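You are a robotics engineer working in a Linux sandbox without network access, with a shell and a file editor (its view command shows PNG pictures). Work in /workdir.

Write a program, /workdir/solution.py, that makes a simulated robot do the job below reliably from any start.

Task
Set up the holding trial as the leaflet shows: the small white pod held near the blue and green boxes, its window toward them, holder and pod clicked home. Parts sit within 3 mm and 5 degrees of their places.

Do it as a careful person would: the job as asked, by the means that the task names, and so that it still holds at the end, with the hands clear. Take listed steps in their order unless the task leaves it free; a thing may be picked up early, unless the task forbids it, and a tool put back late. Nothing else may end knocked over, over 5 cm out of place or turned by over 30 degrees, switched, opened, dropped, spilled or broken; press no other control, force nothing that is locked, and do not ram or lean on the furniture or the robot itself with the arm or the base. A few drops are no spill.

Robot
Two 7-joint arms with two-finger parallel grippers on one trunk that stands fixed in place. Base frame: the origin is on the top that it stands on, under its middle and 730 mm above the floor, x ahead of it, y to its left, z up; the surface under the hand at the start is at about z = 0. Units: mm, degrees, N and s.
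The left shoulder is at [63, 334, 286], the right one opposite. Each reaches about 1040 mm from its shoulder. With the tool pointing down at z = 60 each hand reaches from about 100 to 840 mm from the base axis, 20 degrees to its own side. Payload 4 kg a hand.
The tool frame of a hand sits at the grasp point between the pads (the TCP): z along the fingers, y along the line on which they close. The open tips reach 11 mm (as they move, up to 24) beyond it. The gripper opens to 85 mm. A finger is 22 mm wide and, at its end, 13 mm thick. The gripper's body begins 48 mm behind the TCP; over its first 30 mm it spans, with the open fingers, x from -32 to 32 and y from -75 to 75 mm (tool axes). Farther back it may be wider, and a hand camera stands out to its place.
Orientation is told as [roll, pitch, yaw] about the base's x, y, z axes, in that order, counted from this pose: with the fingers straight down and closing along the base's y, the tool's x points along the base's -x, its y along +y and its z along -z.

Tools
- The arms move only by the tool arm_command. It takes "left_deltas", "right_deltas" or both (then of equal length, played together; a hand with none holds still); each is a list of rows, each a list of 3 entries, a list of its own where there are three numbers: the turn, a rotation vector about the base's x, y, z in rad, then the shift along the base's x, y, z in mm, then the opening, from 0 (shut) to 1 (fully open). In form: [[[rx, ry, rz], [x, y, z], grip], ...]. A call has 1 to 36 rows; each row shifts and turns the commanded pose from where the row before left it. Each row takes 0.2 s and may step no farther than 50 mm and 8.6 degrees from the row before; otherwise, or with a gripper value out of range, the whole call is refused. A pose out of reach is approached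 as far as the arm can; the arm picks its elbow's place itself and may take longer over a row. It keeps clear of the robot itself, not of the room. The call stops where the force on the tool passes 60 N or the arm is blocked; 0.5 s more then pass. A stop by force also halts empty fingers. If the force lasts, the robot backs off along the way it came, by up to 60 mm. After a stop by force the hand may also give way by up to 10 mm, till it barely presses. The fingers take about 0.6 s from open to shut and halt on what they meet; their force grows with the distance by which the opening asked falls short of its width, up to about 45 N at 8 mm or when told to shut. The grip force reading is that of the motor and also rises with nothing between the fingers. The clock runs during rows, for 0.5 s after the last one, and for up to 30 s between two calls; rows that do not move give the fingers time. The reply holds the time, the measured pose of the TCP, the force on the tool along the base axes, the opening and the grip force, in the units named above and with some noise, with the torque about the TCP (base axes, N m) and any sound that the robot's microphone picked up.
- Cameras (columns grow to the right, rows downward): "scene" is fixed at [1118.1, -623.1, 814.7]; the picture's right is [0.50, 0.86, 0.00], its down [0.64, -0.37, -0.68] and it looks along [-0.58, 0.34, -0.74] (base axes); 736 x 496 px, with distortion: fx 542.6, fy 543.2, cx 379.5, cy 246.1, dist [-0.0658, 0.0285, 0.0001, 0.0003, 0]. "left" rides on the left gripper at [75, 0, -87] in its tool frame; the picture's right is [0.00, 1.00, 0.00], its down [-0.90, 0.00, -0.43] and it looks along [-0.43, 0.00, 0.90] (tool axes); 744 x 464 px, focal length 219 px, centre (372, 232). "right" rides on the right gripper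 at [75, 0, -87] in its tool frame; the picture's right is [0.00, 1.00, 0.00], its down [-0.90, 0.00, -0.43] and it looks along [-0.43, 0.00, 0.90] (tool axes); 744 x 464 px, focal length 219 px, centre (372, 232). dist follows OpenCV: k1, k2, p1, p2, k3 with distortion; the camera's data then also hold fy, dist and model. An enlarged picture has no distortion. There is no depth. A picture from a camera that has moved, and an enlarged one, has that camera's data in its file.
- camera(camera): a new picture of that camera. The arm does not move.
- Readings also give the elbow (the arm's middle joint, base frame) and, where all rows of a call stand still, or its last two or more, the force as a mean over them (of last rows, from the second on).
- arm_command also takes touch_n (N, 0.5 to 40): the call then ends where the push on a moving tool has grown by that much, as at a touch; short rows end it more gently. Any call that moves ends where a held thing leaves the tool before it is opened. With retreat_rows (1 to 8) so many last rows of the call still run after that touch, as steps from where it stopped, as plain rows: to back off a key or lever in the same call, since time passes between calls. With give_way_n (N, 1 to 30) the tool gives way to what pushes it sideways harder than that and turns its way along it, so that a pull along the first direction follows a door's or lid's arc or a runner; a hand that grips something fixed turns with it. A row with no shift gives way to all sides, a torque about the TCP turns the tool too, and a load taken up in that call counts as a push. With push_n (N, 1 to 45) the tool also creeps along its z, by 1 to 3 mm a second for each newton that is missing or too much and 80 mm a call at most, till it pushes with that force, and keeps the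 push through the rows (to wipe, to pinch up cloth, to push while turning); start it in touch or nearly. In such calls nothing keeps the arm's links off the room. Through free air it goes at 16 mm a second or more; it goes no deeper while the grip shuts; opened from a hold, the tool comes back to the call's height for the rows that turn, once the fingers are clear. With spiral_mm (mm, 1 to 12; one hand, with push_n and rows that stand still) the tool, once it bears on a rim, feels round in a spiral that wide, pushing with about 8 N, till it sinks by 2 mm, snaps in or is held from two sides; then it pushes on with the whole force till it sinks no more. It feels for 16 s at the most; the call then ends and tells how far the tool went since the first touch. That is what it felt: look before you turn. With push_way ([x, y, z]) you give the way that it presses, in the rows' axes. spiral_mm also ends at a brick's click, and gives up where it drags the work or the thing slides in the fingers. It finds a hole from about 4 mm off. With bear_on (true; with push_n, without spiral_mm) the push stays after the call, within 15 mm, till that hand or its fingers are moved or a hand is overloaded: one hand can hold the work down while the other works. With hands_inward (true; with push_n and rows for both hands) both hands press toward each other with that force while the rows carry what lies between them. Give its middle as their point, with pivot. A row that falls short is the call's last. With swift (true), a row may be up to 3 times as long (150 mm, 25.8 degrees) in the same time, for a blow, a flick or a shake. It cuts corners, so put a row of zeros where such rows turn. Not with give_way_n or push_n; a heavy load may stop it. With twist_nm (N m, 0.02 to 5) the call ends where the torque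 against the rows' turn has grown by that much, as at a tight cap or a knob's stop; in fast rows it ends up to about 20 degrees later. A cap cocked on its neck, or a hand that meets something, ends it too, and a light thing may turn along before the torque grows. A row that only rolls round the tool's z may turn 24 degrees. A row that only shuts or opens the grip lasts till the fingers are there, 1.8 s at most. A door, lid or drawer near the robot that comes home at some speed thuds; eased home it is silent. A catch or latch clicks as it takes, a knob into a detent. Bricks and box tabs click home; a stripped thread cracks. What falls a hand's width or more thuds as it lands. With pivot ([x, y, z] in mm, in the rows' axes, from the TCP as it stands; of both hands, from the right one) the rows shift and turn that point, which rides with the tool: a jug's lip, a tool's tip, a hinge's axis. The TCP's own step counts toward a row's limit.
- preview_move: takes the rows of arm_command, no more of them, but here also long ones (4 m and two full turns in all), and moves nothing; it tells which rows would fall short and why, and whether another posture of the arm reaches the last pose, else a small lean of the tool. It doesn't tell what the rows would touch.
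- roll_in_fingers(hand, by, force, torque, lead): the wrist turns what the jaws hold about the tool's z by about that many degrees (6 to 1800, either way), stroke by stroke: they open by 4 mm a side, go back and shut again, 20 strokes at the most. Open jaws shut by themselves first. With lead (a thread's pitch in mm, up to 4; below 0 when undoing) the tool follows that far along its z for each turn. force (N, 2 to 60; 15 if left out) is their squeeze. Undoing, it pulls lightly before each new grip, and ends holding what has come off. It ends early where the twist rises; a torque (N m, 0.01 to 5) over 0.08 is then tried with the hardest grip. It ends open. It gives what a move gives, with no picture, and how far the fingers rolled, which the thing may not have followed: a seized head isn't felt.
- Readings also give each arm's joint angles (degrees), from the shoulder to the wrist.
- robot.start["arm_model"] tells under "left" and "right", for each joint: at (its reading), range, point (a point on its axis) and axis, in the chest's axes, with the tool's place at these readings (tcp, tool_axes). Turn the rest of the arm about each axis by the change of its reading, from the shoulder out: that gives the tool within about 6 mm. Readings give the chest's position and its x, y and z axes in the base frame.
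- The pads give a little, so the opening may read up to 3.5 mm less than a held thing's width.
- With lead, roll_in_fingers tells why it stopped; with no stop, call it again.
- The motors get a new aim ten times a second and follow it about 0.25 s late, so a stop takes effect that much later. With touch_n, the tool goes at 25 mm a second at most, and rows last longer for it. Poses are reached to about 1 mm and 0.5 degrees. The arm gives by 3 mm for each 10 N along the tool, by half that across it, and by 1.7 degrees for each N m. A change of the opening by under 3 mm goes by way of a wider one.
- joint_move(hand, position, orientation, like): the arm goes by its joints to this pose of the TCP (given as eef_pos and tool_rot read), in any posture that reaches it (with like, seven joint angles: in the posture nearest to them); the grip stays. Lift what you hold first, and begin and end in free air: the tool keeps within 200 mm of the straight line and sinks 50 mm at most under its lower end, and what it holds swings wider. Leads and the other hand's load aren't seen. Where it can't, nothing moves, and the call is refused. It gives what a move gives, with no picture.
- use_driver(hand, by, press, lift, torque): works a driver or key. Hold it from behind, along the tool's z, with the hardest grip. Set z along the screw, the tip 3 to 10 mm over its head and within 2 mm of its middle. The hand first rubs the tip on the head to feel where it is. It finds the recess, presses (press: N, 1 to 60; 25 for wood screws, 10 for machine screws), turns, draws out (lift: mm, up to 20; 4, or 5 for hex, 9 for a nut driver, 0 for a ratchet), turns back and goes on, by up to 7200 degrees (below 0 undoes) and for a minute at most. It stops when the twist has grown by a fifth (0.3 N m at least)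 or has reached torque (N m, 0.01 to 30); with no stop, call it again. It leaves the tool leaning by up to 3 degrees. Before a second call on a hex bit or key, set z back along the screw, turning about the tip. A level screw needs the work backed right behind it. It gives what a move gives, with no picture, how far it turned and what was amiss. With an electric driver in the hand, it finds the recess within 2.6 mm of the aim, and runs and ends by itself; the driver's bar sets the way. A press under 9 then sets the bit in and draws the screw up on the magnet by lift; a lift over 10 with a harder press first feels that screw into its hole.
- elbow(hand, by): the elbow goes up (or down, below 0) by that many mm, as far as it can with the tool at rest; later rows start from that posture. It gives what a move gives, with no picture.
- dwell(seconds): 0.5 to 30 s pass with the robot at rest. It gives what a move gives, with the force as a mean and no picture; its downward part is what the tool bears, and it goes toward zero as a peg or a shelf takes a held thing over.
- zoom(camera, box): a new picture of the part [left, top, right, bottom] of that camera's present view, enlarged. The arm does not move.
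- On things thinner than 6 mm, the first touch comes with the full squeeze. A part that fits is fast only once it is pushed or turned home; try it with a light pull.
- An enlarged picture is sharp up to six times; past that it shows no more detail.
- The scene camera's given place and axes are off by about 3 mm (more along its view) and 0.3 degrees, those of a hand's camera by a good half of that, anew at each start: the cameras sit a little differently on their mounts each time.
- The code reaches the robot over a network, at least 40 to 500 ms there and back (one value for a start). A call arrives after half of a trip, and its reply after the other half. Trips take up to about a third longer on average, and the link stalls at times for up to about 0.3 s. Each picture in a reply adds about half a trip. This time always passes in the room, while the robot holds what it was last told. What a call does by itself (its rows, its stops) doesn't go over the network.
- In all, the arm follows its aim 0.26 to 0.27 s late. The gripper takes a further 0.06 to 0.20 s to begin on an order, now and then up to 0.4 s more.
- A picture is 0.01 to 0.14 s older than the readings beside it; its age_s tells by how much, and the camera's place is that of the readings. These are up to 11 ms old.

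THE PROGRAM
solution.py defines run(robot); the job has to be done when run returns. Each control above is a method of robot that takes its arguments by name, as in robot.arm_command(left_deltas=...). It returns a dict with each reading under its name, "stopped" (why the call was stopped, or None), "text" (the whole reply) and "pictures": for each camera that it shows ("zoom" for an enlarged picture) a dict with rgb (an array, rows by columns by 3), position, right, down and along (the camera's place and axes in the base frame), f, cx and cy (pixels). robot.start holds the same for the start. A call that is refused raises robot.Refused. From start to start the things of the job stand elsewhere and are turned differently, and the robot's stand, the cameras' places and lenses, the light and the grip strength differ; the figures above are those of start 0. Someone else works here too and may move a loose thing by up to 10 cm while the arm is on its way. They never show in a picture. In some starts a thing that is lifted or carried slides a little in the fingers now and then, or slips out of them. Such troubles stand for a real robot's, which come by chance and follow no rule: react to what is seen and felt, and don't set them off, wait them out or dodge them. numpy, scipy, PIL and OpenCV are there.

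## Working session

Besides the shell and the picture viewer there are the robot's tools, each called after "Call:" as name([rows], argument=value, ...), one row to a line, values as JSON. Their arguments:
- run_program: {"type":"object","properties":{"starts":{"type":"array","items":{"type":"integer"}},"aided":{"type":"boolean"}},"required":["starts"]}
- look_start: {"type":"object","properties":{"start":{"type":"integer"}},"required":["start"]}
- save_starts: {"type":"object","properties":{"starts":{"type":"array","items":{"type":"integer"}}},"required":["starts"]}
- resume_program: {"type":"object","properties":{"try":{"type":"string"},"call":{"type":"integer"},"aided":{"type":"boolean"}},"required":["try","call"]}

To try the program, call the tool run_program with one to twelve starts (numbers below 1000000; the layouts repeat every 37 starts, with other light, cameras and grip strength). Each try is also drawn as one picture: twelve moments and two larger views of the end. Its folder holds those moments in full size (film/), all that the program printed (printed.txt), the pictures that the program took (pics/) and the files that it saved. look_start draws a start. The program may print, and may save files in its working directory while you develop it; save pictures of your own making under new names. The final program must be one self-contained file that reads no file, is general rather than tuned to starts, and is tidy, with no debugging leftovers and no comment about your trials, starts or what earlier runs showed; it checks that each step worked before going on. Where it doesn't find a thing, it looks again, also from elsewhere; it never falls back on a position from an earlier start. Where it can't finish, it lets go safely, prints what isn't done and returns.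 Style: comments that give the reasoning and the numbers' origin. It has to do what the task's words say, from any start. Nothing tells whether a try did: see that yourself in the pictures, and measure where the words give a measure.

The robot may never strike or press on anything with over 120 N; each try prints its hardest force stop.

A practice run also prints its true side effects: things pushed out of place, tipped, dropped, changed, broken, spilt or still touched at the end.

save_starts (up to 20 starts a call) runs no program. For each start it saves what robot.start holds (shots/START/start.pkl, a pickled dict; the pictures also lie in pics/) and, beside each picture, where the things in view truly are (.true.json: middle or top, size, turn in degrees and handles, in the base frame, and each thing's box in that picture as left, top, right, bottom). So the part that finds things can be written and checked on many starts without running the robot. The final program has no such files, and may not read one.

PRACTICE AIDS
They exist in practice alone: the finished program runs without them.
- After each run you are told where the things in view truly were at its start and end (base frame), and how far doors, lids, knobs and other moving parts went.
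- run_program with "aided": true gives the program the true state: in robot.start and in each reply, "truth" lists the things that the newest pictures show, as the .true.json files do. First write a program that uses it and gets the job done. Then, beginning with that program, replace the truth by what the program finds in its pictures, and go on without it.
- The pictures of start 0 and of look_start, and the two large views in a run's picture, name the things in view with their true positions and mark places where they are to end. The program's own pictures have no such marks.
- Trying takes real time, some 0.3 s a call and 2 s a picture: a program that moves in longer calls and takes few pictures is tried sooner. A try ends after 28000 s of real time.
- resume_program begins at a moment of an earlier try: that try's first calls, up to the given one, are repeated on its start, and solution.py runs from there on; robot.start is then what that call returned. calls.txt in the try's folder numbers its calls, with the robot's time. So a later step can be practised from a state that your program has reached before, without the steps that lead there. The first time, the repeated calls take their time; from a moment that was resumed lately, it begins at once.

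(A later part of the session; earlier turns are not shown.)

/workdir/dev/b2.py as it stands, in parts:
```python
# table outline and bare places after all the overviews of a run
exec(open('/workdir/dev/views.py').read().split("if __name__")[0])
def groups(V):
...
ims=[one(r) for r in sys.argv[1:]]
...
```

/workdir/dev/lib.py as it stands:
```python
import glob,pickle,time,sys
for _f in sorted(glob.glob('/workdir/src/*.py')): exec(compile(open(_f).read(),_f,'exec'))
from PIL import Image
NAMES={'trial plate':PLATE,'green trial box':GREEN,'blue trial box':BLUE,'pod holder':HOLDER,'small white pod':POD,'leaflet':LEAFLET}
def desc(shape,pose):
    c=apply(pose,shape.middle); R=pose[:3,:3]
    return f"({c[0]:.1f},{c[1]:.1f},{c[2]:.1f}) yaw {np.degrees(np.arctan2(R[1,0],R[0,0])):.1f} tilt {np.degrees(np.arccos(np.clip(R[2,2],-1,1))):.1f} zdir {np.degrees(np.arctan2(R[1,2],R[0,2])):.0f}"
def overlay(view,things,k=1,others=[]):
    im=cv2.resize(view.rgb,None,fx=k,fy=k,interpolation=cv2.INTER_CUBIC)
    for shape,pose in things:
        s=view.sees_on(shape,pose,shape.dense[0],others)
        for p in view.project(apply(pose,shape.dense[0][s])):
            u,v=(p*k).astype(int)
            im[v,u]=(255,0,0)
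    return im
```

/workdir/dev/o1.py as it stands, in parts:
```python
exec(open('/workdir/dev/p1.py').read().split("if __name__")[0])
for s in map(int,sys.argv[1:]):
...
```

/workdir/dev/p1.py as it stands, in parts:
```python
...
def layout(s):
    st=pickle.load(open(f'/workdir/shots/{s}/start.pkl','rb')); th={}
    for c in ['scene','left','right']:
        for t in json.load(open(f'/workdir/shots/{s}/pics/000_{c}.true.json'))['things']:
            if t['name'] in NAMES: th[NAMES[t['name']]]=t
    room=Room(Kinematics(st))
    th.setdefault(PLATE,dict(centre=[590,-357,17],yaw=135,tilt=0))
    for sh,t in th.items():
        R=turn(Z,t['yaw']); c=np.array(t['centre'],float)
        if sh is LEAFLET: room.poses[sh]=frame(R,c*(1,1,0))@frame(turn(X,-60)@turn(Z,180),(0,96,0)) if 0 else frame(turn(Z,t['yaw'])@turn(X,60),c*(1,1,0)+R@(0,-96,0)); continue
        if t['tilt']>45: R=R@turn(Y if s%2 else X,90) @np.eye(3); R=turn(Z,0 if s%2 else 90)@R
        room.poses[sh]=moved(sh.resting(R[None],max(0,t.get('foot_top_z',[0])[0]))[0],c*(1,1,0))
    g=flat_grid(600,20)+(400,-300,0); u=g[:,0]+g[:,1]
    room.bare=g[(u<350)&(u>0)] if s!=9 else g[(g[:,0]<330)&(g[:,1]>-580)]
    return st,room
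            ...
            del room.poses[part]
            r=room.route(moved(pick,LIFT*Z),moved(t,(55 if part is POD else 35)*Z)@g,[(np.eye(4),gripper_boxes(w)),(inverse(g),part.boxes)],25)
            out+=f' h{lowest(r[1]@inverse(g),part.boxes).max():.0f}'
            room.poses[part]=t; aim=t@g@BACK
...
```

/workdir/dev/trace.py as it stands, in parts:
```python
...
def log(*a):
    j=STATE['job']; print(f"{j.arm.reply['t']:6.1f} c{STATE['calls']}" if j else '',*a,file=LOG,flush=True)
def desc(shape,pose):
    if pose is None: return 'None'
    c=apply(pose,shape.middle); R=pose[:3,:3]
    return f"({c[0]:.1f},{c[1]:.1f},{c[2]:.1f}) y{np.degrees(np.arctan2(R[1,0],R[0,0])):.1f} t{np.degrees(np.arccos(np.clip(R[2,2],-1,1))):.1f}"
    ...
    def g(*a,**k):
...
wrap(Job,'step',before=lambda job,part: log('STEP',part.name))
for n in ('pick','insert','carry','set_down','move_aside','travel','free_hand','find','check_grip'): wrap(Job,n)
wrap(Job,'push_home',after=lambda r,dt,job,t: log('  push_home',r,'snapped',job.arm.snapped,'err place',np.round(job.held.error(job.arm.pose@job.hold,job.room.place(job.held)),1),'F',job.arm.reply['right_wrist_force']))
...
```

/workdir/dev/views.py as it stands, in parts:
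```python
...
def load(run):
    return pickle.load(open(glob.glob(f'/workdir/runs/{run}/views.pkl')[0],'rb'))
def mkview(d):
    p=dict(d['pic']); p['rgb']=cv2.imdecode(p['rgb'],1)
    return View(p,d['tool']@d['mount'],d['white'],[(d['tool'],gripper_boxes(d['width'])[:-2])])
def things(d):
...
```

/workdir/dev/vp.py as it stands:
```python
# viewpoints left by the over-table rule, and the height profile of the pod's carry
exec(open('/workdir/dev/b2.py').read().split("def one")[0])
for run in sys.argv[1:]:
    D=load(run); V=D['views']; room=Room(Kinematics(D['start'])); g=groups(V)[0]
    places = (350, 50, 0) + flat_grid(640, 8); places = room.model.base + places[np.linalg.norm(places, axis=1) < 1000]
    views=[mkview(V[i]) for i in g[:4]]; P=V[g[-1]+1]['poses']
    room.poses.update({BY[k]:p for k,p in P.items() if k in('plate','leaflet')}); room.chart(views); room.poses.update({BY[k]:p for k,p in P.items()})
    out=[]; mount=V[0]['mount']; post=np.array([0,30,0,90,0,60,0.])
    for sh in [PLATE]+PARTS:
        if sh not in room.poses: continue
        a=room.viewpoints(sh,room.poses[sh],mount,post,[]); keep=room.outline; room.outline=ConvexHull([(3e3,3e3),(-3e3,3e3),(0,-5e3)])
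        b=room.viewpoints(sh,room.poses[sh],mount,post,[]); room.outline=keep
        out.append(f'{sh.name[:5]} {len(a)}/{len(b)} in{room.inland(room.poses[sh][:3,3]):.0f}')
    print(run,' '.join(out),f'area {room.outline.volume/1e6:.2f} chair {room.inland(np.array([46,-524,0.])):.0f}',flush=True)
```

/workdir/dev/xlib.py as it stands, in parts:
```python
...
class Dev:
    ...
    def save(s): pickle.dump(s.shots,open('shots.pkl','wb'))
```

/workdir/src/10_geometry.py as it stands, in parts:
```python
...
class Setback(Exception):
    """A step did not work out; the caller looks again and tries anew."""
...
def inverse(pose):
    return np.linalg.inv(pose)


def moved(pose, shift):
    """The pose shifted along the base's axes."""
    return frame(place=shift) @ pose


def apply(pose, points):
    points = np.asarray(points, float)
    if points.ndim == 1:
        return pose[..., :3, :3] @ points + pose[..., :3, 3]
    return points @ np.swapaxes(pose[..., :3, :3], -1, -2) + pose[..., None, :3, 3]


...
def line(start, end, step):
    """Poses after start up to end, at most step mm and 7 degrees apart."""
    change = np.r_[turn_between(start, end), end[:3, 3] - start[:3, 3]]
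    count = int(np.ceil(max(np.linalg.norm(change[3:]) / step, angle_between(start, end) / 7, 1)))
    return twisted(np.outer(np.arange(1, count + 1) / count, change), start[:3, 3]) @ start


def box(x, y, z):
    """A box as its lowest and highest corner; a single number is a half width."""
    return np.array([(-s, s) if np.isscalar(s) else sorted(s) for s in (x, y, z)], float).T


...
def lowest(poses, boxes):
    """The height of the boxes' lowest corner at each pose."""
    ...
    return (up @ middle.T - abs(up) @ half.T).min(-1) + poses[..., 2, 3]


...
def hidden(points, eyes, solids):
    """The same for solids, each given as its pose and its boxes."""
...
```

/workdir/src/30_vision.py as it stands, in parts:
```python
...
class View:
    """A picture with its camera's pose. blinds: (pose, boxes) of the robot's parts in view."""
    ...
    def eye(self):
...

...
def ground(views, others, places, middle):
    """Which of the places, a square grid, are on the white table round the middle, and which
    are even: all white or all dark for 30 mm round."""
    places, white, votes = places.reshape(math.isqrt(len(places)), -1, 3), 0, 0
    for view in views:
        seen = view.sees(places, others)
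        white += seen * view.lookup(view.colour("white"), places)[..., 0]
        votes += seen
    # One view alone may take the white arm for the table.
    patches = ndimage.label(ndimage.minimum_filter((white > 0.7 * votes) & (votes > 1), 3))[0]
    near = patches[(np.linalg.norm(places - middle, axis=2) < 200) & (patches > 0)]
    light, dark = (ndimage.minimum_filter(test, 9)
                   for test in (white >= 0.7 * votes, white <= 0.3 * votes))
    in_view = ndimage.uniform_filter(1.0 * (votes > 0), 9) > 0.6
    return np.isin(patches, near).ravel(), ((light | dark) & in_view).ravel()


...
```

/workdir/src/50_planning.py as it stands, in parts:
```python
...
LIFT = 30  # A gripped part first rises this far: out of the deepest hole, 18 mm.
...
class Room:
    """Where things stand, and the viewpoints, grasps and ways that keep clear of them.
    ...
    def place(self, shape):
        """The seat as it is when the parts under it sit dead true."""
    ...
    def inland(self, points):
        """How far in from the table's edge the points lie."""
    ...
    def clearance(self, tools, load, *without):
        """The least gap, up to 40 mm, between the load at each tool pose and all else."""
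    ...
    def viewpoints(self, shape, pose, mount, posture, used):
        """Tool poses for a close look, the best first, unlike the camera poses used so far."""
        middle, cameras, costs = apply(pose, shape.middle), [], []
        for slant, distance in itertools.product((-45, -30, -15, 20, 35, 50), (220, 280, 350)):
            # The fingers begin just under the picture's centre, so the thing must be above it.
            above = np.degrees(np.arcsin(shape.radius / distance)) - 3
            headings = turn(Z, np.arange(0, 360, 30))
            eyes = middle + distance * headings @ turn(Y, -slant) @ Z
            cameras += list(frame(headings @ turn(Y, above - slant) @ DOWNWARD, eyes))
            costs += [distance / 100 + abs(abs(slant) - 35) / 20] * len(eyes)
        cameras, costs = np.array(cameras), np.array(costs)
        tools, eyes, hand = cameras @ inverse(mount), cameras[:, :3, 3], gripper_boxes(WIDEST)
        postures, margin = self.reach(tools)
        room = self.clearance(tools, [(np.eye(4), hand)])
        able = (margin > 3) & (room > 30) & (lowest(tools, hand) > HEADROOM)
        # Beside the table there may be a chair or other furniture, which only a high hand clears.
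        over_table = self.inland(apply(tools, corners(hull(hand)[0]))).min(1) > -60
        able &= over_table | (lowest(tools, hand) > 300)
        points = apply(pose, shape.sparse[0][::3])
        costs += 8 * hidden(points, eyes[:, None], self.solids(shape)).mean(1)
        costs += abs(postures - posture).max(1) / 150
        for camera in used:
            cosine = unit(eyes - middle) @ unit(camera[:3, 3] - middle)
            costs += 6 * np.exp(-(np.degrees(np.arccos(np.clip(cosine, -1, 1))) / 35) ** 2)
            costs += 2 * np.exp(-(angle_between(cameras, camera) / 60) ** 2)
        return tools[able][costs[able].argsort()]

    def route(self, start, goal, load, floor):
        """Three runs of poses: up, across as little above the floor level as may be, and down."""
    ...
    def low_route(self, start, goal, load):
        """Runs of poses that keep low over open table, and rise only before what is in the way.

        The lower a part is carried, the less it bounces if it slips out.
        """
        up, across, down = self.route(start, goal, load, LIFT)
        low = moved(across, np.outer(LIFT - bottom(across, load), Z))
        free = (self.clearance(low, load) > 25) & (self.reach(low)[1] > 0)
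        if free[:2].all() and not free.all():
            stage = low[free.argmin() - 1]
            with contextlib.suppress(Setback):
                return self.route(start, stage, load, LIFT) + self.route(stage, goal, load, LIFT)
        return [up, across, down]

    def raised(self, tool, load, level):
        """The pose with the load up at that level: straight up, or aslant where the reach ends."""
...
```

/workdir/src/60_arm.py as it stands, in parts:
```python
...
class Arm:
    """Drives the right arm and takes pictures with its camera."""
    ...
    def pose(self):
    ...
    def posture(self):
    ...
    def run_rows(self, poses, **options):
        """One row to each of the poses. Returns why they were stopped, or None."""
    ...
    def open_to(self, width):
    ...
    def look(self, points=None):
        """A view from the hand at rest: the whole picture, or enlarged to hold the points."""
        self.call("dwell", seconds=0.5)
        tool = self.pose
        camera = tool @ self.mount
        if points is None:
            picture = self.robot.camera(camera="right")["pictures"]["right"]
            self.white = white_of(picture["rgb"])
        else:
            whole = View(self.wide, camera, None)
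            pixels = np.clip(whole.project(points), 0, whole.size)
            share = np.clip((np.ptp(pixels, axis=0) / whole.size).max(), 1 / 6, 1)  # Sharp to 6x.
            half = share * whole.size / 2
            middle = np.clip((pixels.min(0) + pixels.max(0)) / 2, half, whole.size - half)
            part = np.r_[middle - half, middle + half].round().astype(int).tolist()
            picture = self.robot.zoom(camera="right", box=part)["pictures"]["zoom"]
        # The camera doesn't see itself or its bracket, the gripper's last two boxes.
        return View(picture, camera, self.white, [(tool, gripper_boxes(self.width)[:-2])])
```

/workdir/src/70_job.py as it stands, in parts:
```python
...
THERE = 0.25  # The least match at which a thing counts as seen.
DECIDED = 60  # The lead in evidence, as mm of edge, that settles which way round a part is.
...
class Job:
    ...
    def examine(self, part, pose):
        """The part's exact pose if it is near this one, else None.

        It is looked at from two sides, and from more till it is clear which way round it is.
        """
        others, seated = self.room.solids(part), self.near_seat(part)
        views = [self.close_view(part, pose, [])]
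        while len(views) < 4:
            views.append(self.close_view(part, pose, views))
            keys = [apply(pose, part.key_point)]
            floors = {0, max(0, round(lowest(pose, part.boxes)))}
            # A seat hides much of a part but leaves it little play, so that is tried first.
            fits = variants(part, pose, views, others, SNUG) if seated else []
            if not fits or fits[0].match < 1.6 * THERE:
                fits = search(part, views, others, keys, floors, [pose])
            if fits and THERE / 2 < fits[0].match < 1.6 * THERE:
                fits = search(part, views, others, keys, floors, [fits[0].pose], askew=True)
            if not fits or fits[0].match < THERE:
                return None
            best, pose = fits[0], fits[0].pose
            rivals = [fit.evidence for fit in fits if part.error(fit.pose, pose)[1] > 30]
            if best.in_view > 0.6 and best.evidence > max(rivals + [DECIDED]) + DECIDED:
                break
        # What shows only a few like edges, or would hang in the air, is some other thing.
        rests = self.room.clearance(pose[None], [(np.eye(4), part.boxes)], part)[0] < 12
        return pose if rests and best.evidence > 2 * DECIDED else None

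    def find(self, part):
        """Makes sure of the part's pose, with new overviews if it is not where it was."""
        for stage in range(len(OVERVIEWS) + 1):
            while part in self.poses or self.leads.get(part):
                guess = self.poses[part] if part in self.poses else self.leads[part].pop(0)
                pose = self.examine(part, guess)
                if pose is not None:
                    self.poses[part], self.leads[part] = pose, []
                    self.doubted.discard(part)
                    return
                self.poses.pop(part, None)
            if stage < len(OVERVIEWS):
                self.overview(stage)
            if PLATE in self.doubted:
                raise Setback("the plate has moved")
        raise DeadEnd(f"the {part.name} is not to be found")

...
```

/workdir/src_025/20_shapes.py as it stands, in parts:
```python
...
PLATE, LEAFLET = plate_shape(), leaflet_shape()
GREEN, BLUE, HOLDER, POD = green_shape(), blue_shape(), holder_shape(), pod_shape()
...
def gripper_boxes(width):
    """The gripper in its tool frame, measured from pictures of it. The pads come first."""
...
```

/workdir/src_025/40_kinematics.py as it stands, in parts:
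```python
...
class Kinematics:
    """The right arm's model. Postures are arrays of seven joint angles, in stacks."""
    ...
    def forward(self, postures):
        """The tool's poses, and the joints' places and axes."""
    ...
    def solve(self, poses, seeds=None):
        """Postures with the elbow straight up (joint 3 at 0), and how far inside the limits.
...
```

View /workdir/v.png

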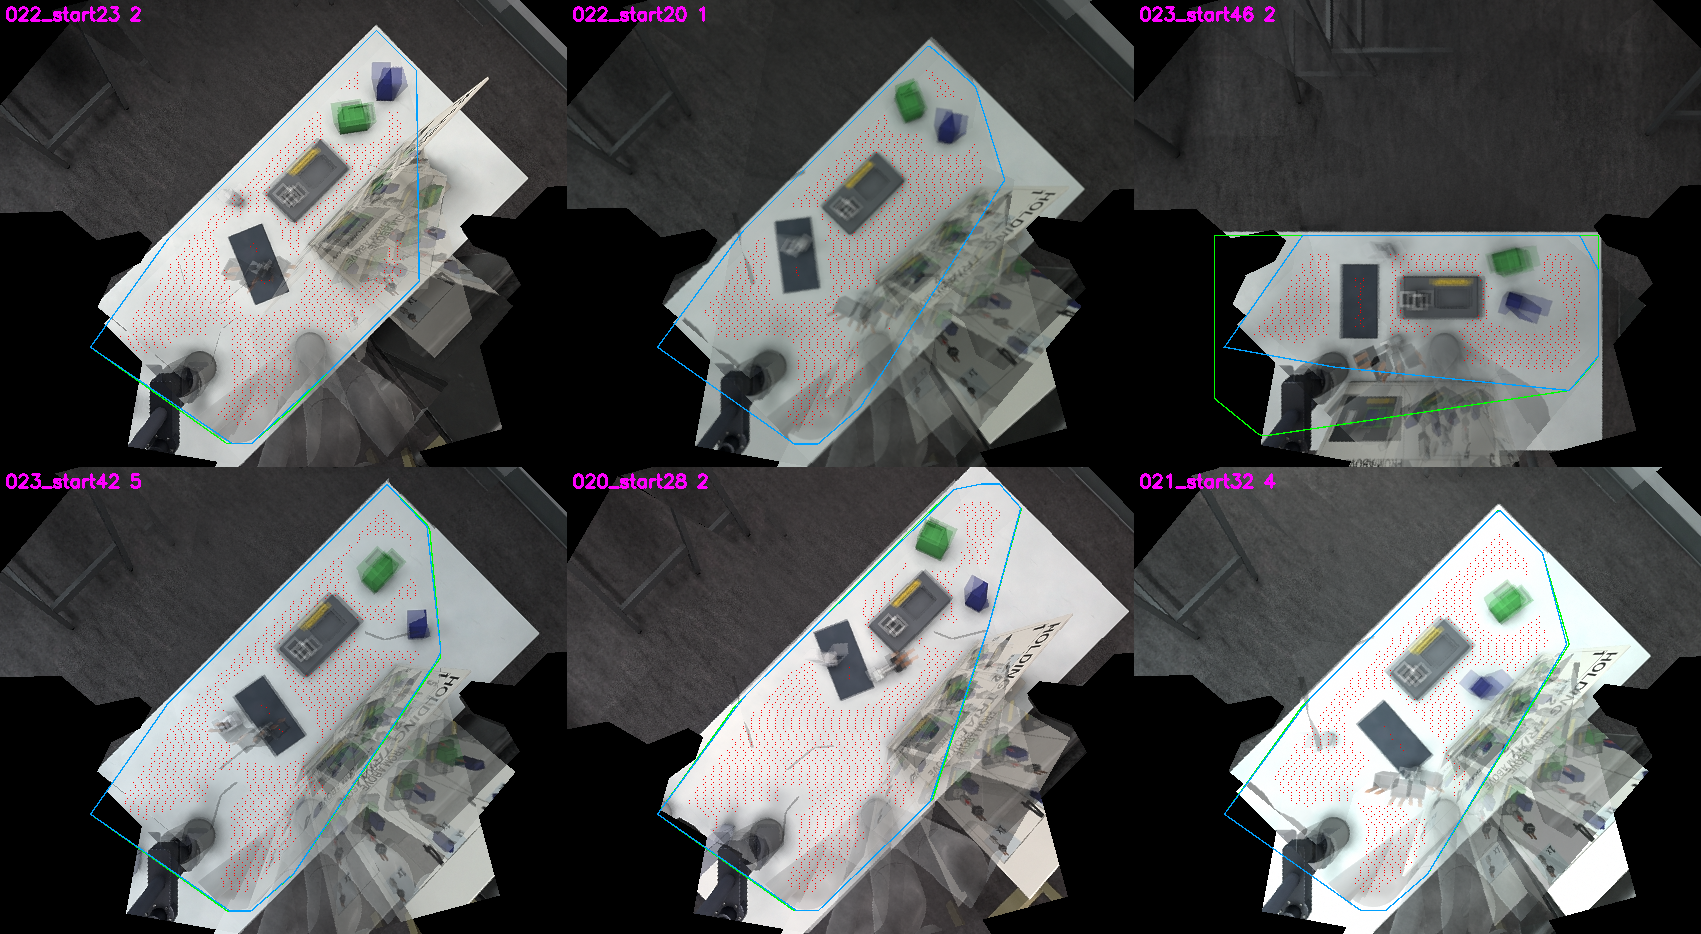

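```bash
cd /workdir; python3 - <<'P'
def sub(f,a,b,n=1):
    s=open(f).read(); assert s.count(a)==n,(f,a,s.count(a)); open(f,'w').write(s.replace(a,b))
G,V,P,A,J='src/10_geometry.py','src/30_vision.py','src/50_planning.py','src/60_arm.py','src/70_job.py'
sub(V,'''    # One view alone may take the white arm for the table.
    patches = ndimage.label(ndimage.minimum_filter((white > 0.7 * votes) & (votes > 1), 3))[0]
''','''    patches = ndimage.label(ndimage.minimum_filter(white > 0.7 * votes, 3))[0]
''')
sub(A,'''        return View(picture, camera, self.white, [(tool, gripper_boxes(self.width)[:-2])])''','''        hand = gripper_boxes(self.width)[:-2]
        joints = self.model.forward(self.posture[None])[1][0]
        upper_arm = np.linspace(joints[1], joints[3], 8)[:, None] + box(55, 55, 55)
        return View(picture, camera, self.white, [(tool, hand), (np.eye(4), upper_arm)])''')
sub('dev/views.py','''    return pickle.load(open(glob.glob(f'/workdir/runs/{run}/views.pkl')[0],'rb'))''','''    global MODEL
    D=pickle.load(open(glob.glob(f'/workdir/runs/{run}/views.pkl')[0],'rb')); MODEL=Kinematics(D['start']); return D''')
sub('dev/views.py','''    return View(p,d['tool']@d['mount'],d['white'],[(d['tool'],gripper_boxes(d['width'])[:-2])])''','''    j=MODEL.forward(MODEL.solve(d['tool'][None])[0])[1][0]
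    return View(p,d['tool']@d['mount'],d['white'],[(d['tool'],gripper_boxes(d['width'])[:-2]),(np.eye(4),np.linspace(j[1],j[3],8)[:,None]+box(55,55,55))])''')
P
cat > dev/b3.py <<'P'
# what the blinds and the robot's solids cover in the overview pictures
exec(open('/workdir/dev/views.py').read().split("if __name__")[0])
D=load(sys.argv[1]); room=Room(MODEL); ims=[]
for i in map(int,sys.argv[2:]):
    v=mkview(D['views'][i]); u,w=np.meshgrid(np.arange(0,744,4.),np.arange(0,464,4.)); P=apply(v.camera,np.stack([(u-v.centre[0])/v.f,(w-v.centre[1])/v.f,u*0+1],-1).reshape(-1,3)*1500)
    h=hidden(P,v.eye,v.blinds+room.robot).reshape(u.shape); im=v.rgb.copy(); im[::4,::4][h]=(255,0,0); ims.append(im)
Image.fromarray(np.vstack([np.hstack(ims[k:k+2]) for k in range(0,len(ims),2)])).save('/workdir/v2.png')
P
export OMP_NUM_THREADS=1; (python3 dev/b2.py 022_start23 022_start20 023_start46 023_start42 020_start28 025_start85; python3 dev/b3.py 023_start42 0 1 2 3 ) & python3 dev/vp.py $(cd runs; ls -d 02[0-5]_*/views.pkl | cut -d/ -f1) | awk '{print $1,$6,$7,$9,$10,$(NF-2),$NF}' | column -c 200; wait
```

```text
bash: column: command not found
```

View /workdir/v.png

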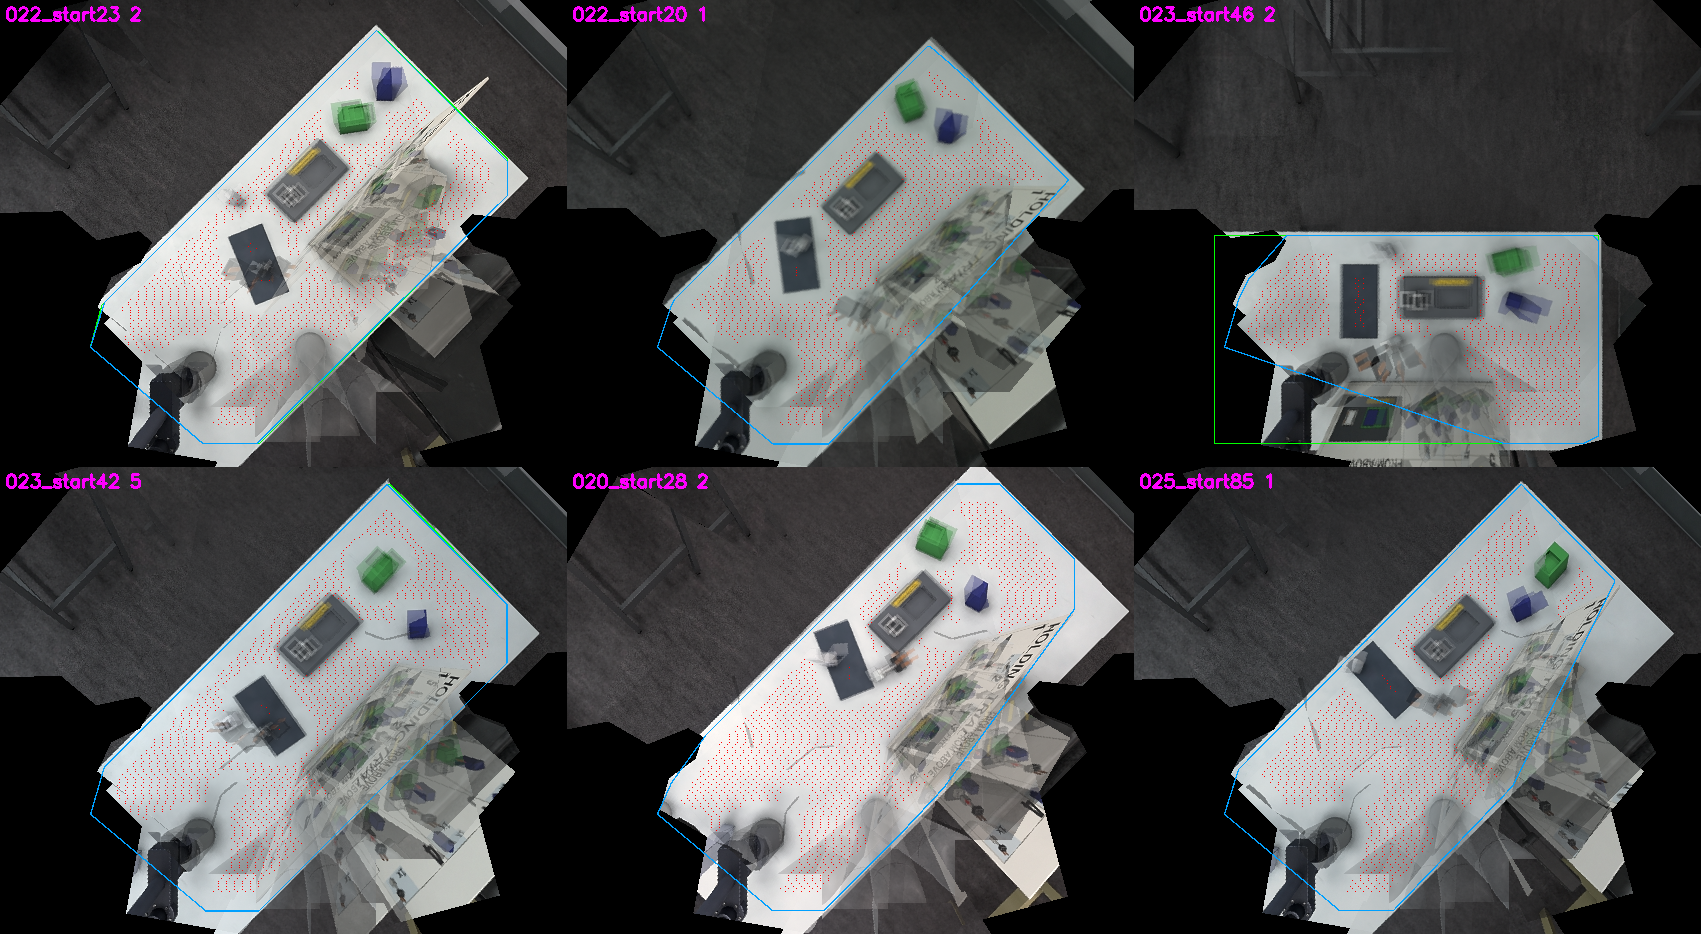

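View /workdir/v2.png

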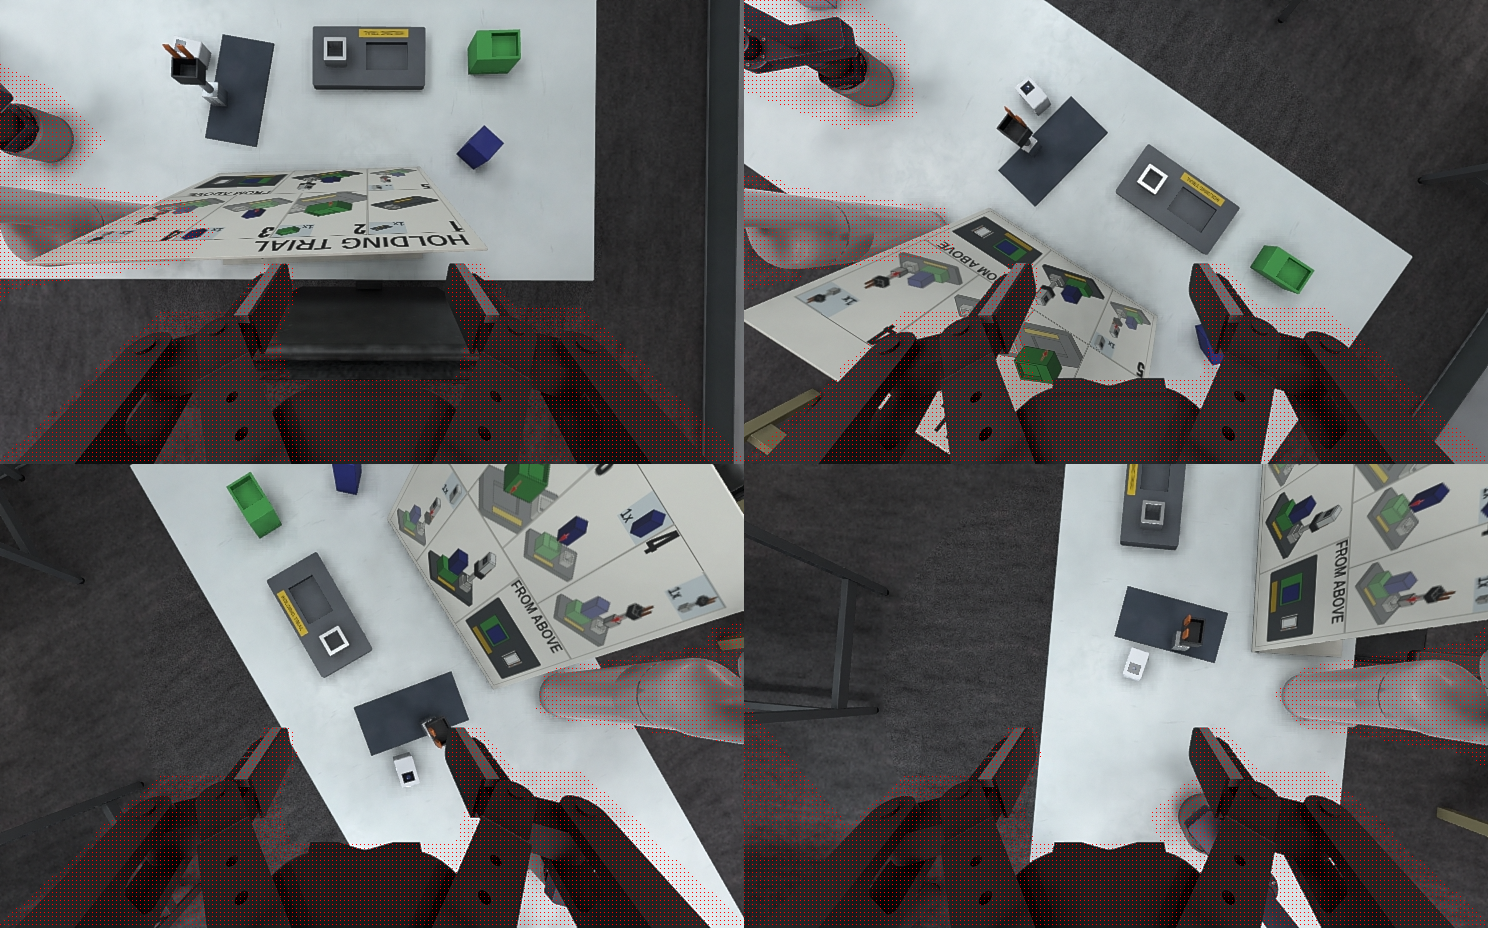

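```bash
cd /workdir; export OMP_NUM_THREADS=1; python3 - <<'P'
s=open('dev/p1.py').read()
s=s.replace("""    room.bare=g[(u<350)&(u>0)] if s!=9 else g[(g[:,0]<330)&(g[:,1]>-580)]""","""    end=th[PLATE]['centre'][0]-th[PLATE]['centre'][1]+560
    on=((u<490)&(u>-340)&(g[:,0]-g[:,1]<end)) if s!=9 else (g[:,0]<390)&(g[:,1]>-780)
    room.outline=ConvexHull(g[on,:2]); room.bare=g[room.inland(g)>50]""")
s=s.replace("""            r=room.route(moved(pick,LIFT*Z),moved(t,(55 if part is POD else 35)*Z)@g,[(np.eye(4),gripper_boxes(w)),(inverse(g),part.boxes)],25)
            out+=f' h{lowest(r[1]@inverse(g),part.boxes).max():.0f}'""","""            ps=moved(t,np.outer(np.arange(20,80,5),Z)); c=room.clearance(ps,[(np.eye(4),part.boxes)]); above=ps[np.argmax(c>=min(14,c.max()))]
            r=room.low_route(moved(pick,LIFT*Z),above@g,[(np.eye(4),gripper_boxes(w)),(inverse(g),part.boxes)])
            for x in r[1::3]: out+=f' h{lowest(x@inverse(g),part.boxes).max():.0f}x{np.linalg.norm((x[-1]@inverse(g)-x[0]@inverse(g))[:2,3]):.0f}'
            if not direct: out+=f' @{t[0,3]:.0f},{t[1,3]:.0f}'""")
open('dev/p1.py','w').write(s)
P
(python3 dev/vp.py $(cd runs; ls -d 02[0-5]_*/views.pkl | cut -d/ -f1) | awk '{printf "%s %s %s %s %s %s %s | ",substr($1,10),$6,$7,$9,$10,$(NF-2),$NF; if(NR%3==0) print ""}' > /tmp/vp.txt) & python3 dev/p1.py 0 2 3 5 9 10 13 14 18 22 28 30 33 36; wait; cat /tmp/vp.txt
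```

```text
 0 | g w56 0>0 z17 h30x95 h45x159 | b w50 0>0 z31 h30x69 h75x126 | h STOP w35 30>60 z79 h53x265 @220,20 w45 0>0 z71 h30x365 h60x97 | p STOP w28 0>0 z28 h30x163 @415,-206 w28 30>60 z53 h32x58 h150x123 22s
 2 | g w56 20>20 z22 h45x229 | b w50 0>0 z31 h75x267 | h w45 0>0 z71 h30x48 h60x120 | p w38 0>0 z28 h150x135 5s
 3 | g w56 0>0 z17 h45x147 | b w50 0>0 z31 h30x66 h75x160 | h w45 0>0 z71 h30x22 h60x134 | p w38 50>40 z31 h159x130 6s
 5 | g w56 10>10 z21 h30x90 h45x124 | b w44 0>0 z31 h30x107 h75x166 | h w45 0>0 z71 h34x153 h60x102 | p w38 50>40 z31 h30x50 h165x278 7s
 9 | g w56 40>40 z31 h45x192 | b w50 20>20 z35 h30x24 h75x169 | h STOP w35 30>30 z79 h30x188 @220,-60 w45 20>20 z72 h30x98 h60x98 | p w38 10>10 z41 h30x23 h150x136 8s
10 | g w56 10>10 z19 h30x84 h45x168 | b w44 0>0 z31 h75x238 | h w45 0>0 z71 h34x27 h60x93 | p w38 0>0 z28 h30x11 h150x110 6s
13 | g w56 10>10 z21 h30x176 h45x153 | b w50 0>0 z31 h30x143 h75x167 | h w45 50>40 z78 h83x226 | p w38 0>0 z28 h34x96 h150x120 6s
14 | g w56 0>0 z17 h30x23 h45x161 | b w44 0>0 z31 h30x30 h75x174 | h w45 40>40 z87 h60x288 | p w38 0>0 z28 h150x148 5s
18 | g w56 0>0 z17 h30x47 h45x141 | b w50 0>0 z31 h30x22 h75x159 | h STOP w35 30>60 z68 h53x43 @360,-220 w45 0>0 z71 h30x102 h60x102 | p w38 0>0 z28 h30x8 h150x111 8s
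22 | g w56 0>0 z17 h45x180 | b w50 0>0 z31 h30x23 h75x160 | h w45 20>20 z70 h30x152 h60x127 | p w38 0>0 z28 h34x25 h150x122 6s
28 | g w28 20>20 z39 h30x26 h45x158 | b w50 0>0 z31 h30x17 h75x165 | h STOP w35 30>60 z79 h55x142 @420,-320 w45 0>0 z71 h30x94 h60x111 | p w38 0>0 z28 h34x78 h150x133 8s
30 | g w56 10>10 z21 h30x29 h45x171 | b w50 0>0 z31 h75x177 | h w45 0>0 z71 h30x13 h60x108 | p STOP w28 0>0 z18 h45x62 @415,-206 w28 30>60 z53 h32x58 h150x123 11s
33 | g w56 0>0 z17 h45x181 | b w44 10>10 z36 h30x200 h75x150 | h STOP w45 30>60 z72 h69x142 @240,-80 w45 0>0 z71 h30x188 h60x94 | p w38 0>0 z28 h30x39 h150x108 7s
36 | g w56 20>20 z20 h30x77 h45x169 | b w50 0>0 z31 h30x28 h75x169 | h w45 0>0 z71 h30x65 h60x113 | p w38 0>0 z28 h34x47 h150x120 7s
1 38/40 in142 75/76 in275 0.79 -57 | 18 33/37 in187 77/79 in300 0.81 -47 | 21 27/29 in141 89/93 in283 0.77 -54 | 
22 37/49 in63 78/84 in204 0.74 -54 | 28 13/18 in83 32/34 in255 0.80 -60 | 31 37/38 in213 64/73 in245 0.80 -54 | 
32 67/71 in199 84/86 in252 0.72 -56 | 36 12/17 in70 72/73 in250 0.79 -55 | 5 22/22 in178 58/58 in250 0.80 -51 | 
8 42/49 in98 66/67 in161 0.74 -51 | 10 21/21 in133 61/62 in288 0.80 -54 | 11 62/63 in213 104/109 in284 0.73 -60 | 
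14 60/67 in159 84/88 in288 0.75 -47 | 28 18/26 in76 26/28 in258 0.81 -60 | 3 54/59 in185 66/66 in269 0.81 -48 | 
31 18/21 in100 36/37 in204 0.80 -57 | 32 67/71 in200 84/87 in260 0.72 -56 | 4 19/22 in107 88/90 in287 0.80 -56 | 
6 45/62 in58 89/90 in311 0.75 -54 | 7 27/29 in170 66/66 in222 0.81 -51 | 12 48/55 in129 77/81 in259 0.74 -53 | 
13 25/25 in107 70/72 in172 0.71 -56 | 15 28/33 in80 38/43 in144 0.75 -51 | 16 41/50 in83 19/25 in141 0.65 -56 | 
17 21/23 in180 66/66 in308 0.81 -51 | 19 64/72 in97 88/93 in274 0.75 -51 | 20 32/38 in101 38/42 in161 0.73 -62 | 
23 49/54 in147 18/18 in117 0.77 -54 | 25 49/54 in211 17/17 in95 0.76 -51 | 27 21/28 in42 82/86 in255 0.75 -51 | 
34 44/53 in92 81/84 in289 0.75 -51 | 35 56/77 in57 51/56 in195 0.81 -54 | 37 29/31 in218 79/80 in232 0.79 -56 | 
40 59/65 in188 74/76 in273 0.81 -50 | 42 25/26 in179 64/64 in254 0.81 -51 | 46 58/95 in71 70/82 in192 0.55 265 | 
50 25/25 in102 67/69 in171 0.71 -54 | 51 66/72 in162 92/95 in287 0.74 -57 | 63 68/76 in104 81/85 in186 0.64 -59 | 
67 23/23 in137 70/71 in271 0.81 -51 | 68 18/22 in97 35/36 in203 0.80 -51 | 69 68/71 in199 93/96 in254 0.72 -56 | 
70 64/72 in114 23/23 in94 0.75 -51 | 12 48/55 in129 77/81 in259 0.75 -51 | 102 13/18 in84 35/37 in254 0.81 -61 | 
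104 21/21 in136 70/71 in271 0.81 -51 | 105 18/21 in104 34/35 in206 0.81 -51 | 109 43/66 in55 46/51 in191 0.81 -51 | 
110 12/17 in77 71/75 in279 0.79 -56 | 74 29/31 in209 67/69 in229 0.78 -60 | 77 48/53 in184 66/69 in251 0.79 -50 | 
78 20/23 in104 87/90 in280 0.78 -62 | 79 23/23 in177 52/52 in257 0.81 -51 | 85 12/16 in121 62/64 in211 0.73 -60 | 
91 21/23 in183 66/66 in305 0.81 -51 | 
```

```bash
cd /workdir; python3 - <<'P'
def sub(f,a,b,n=1):
    s=open(f).read(); assert s.count(a)==n,(f,a,s.count(a)); open(f,'w').write(s.replace(a,b))
G,V,P,A,J='src/10_geometry.py','src/30_vision.py','src/50_planning.py','src/60_arm.py','src/70_job.py'
sub(P,'.min(1) > -60','.min(1) > -40')
sub(J,'''                pose = self.examine(part, guess)
                if pose is not None:
                    self.poses[part], self.leads[part] = pose, []
                    self.doubted.discard(part)
                    return
''','''                with contextlib.suppress(Setback):
                    self.poses[part], self.leads[part] = self.examine(part, guess), []
                    self.doubted.discard(part)
                    return
''')
sub(J,'''        """The part's exact pose if it is near this one, else None.
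''','''        """The part's exact pose, if it is near this one.
''')
sub(J,'''            if not fits or fits[0].match < THERE:
                return None
''','''            if not fits or fits[0].match < THERE:
                raise Setback(f"the {part.name} is not there")
''')
sub(J,'''        # What shows only a few like edges, or would hang in the air, is some other thing.
        rests = self.room.clearance(pose[None], [(np.eye(4), part.boxes)], part)[0] < 12
        return pose if rests and best.evidence > 2 * DECIDED else None
''','''        afloat = self.room.clearance(pose[None], [(np.eye(4), part.boxes)], part)[0] > 12
        if afloat or best.evidence < 2 * DECIDED:
            raise Setback(f"what looked like the {part.name} is some other thing")
        return pose
''')
s=open('dev/trace.py').read()
s=s.replace("for n in ('pick',","for n in ('examine','pick',")
open('dev/trace.py','w').write(s)
P
cat > dev/x9.py <<'P'
# practice only: lets parts go in mid-carry to exercise the recovery
_rng=np.random.default_rng(int(time.time()*1000)%2**32)
_left={GREEN:int(_rng.random()<0.4),BLUE:int(_rng.random()<0.7),HOLDER:1,POD:2}
_follow=Arm.follow
def follow(self,*runs):
    j=STATE['job']
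    if j.held and len(runs)>=3 and _left[j.held]>0 and j.held not in j.poses and np.linalg.norm((runs[-1][-1]@j.hold)[:2,3]-j.room.place(j.held)[:2,3])<10:
        _left[j.held]-=1
        poses=[self.aim]
        for r in runs:
            for p in r: poses+=list(line(poses[-1],p,28))
        k=len(poses)-1-int(_rng.choice([0,1,2,3,4,5,6,7,8]))
        k=max(k,1)
        _follow(self,poses[1:k+1])
        if _rng.random()<0.5: _follow(self,[moved(self.aim,_rng.normal(size=3)*(6,6,0))])
        log('DROP',j.held.name,desc(j.held,self.pose@j.hold))
        self.open_to(j.span+8); self.run_rows([self.aim]*2); _follow(self,[moved(self.aim,70*Z)]); self.open_to(0)
        raise Setback('dropped on purpose')
    return _follow(self,*runs)
Arm.follow=follow
P
./build.sh dev/trace.py dev/x9.py; awk 'length>100' src/*.py
```

```text
1890 solution.py
```

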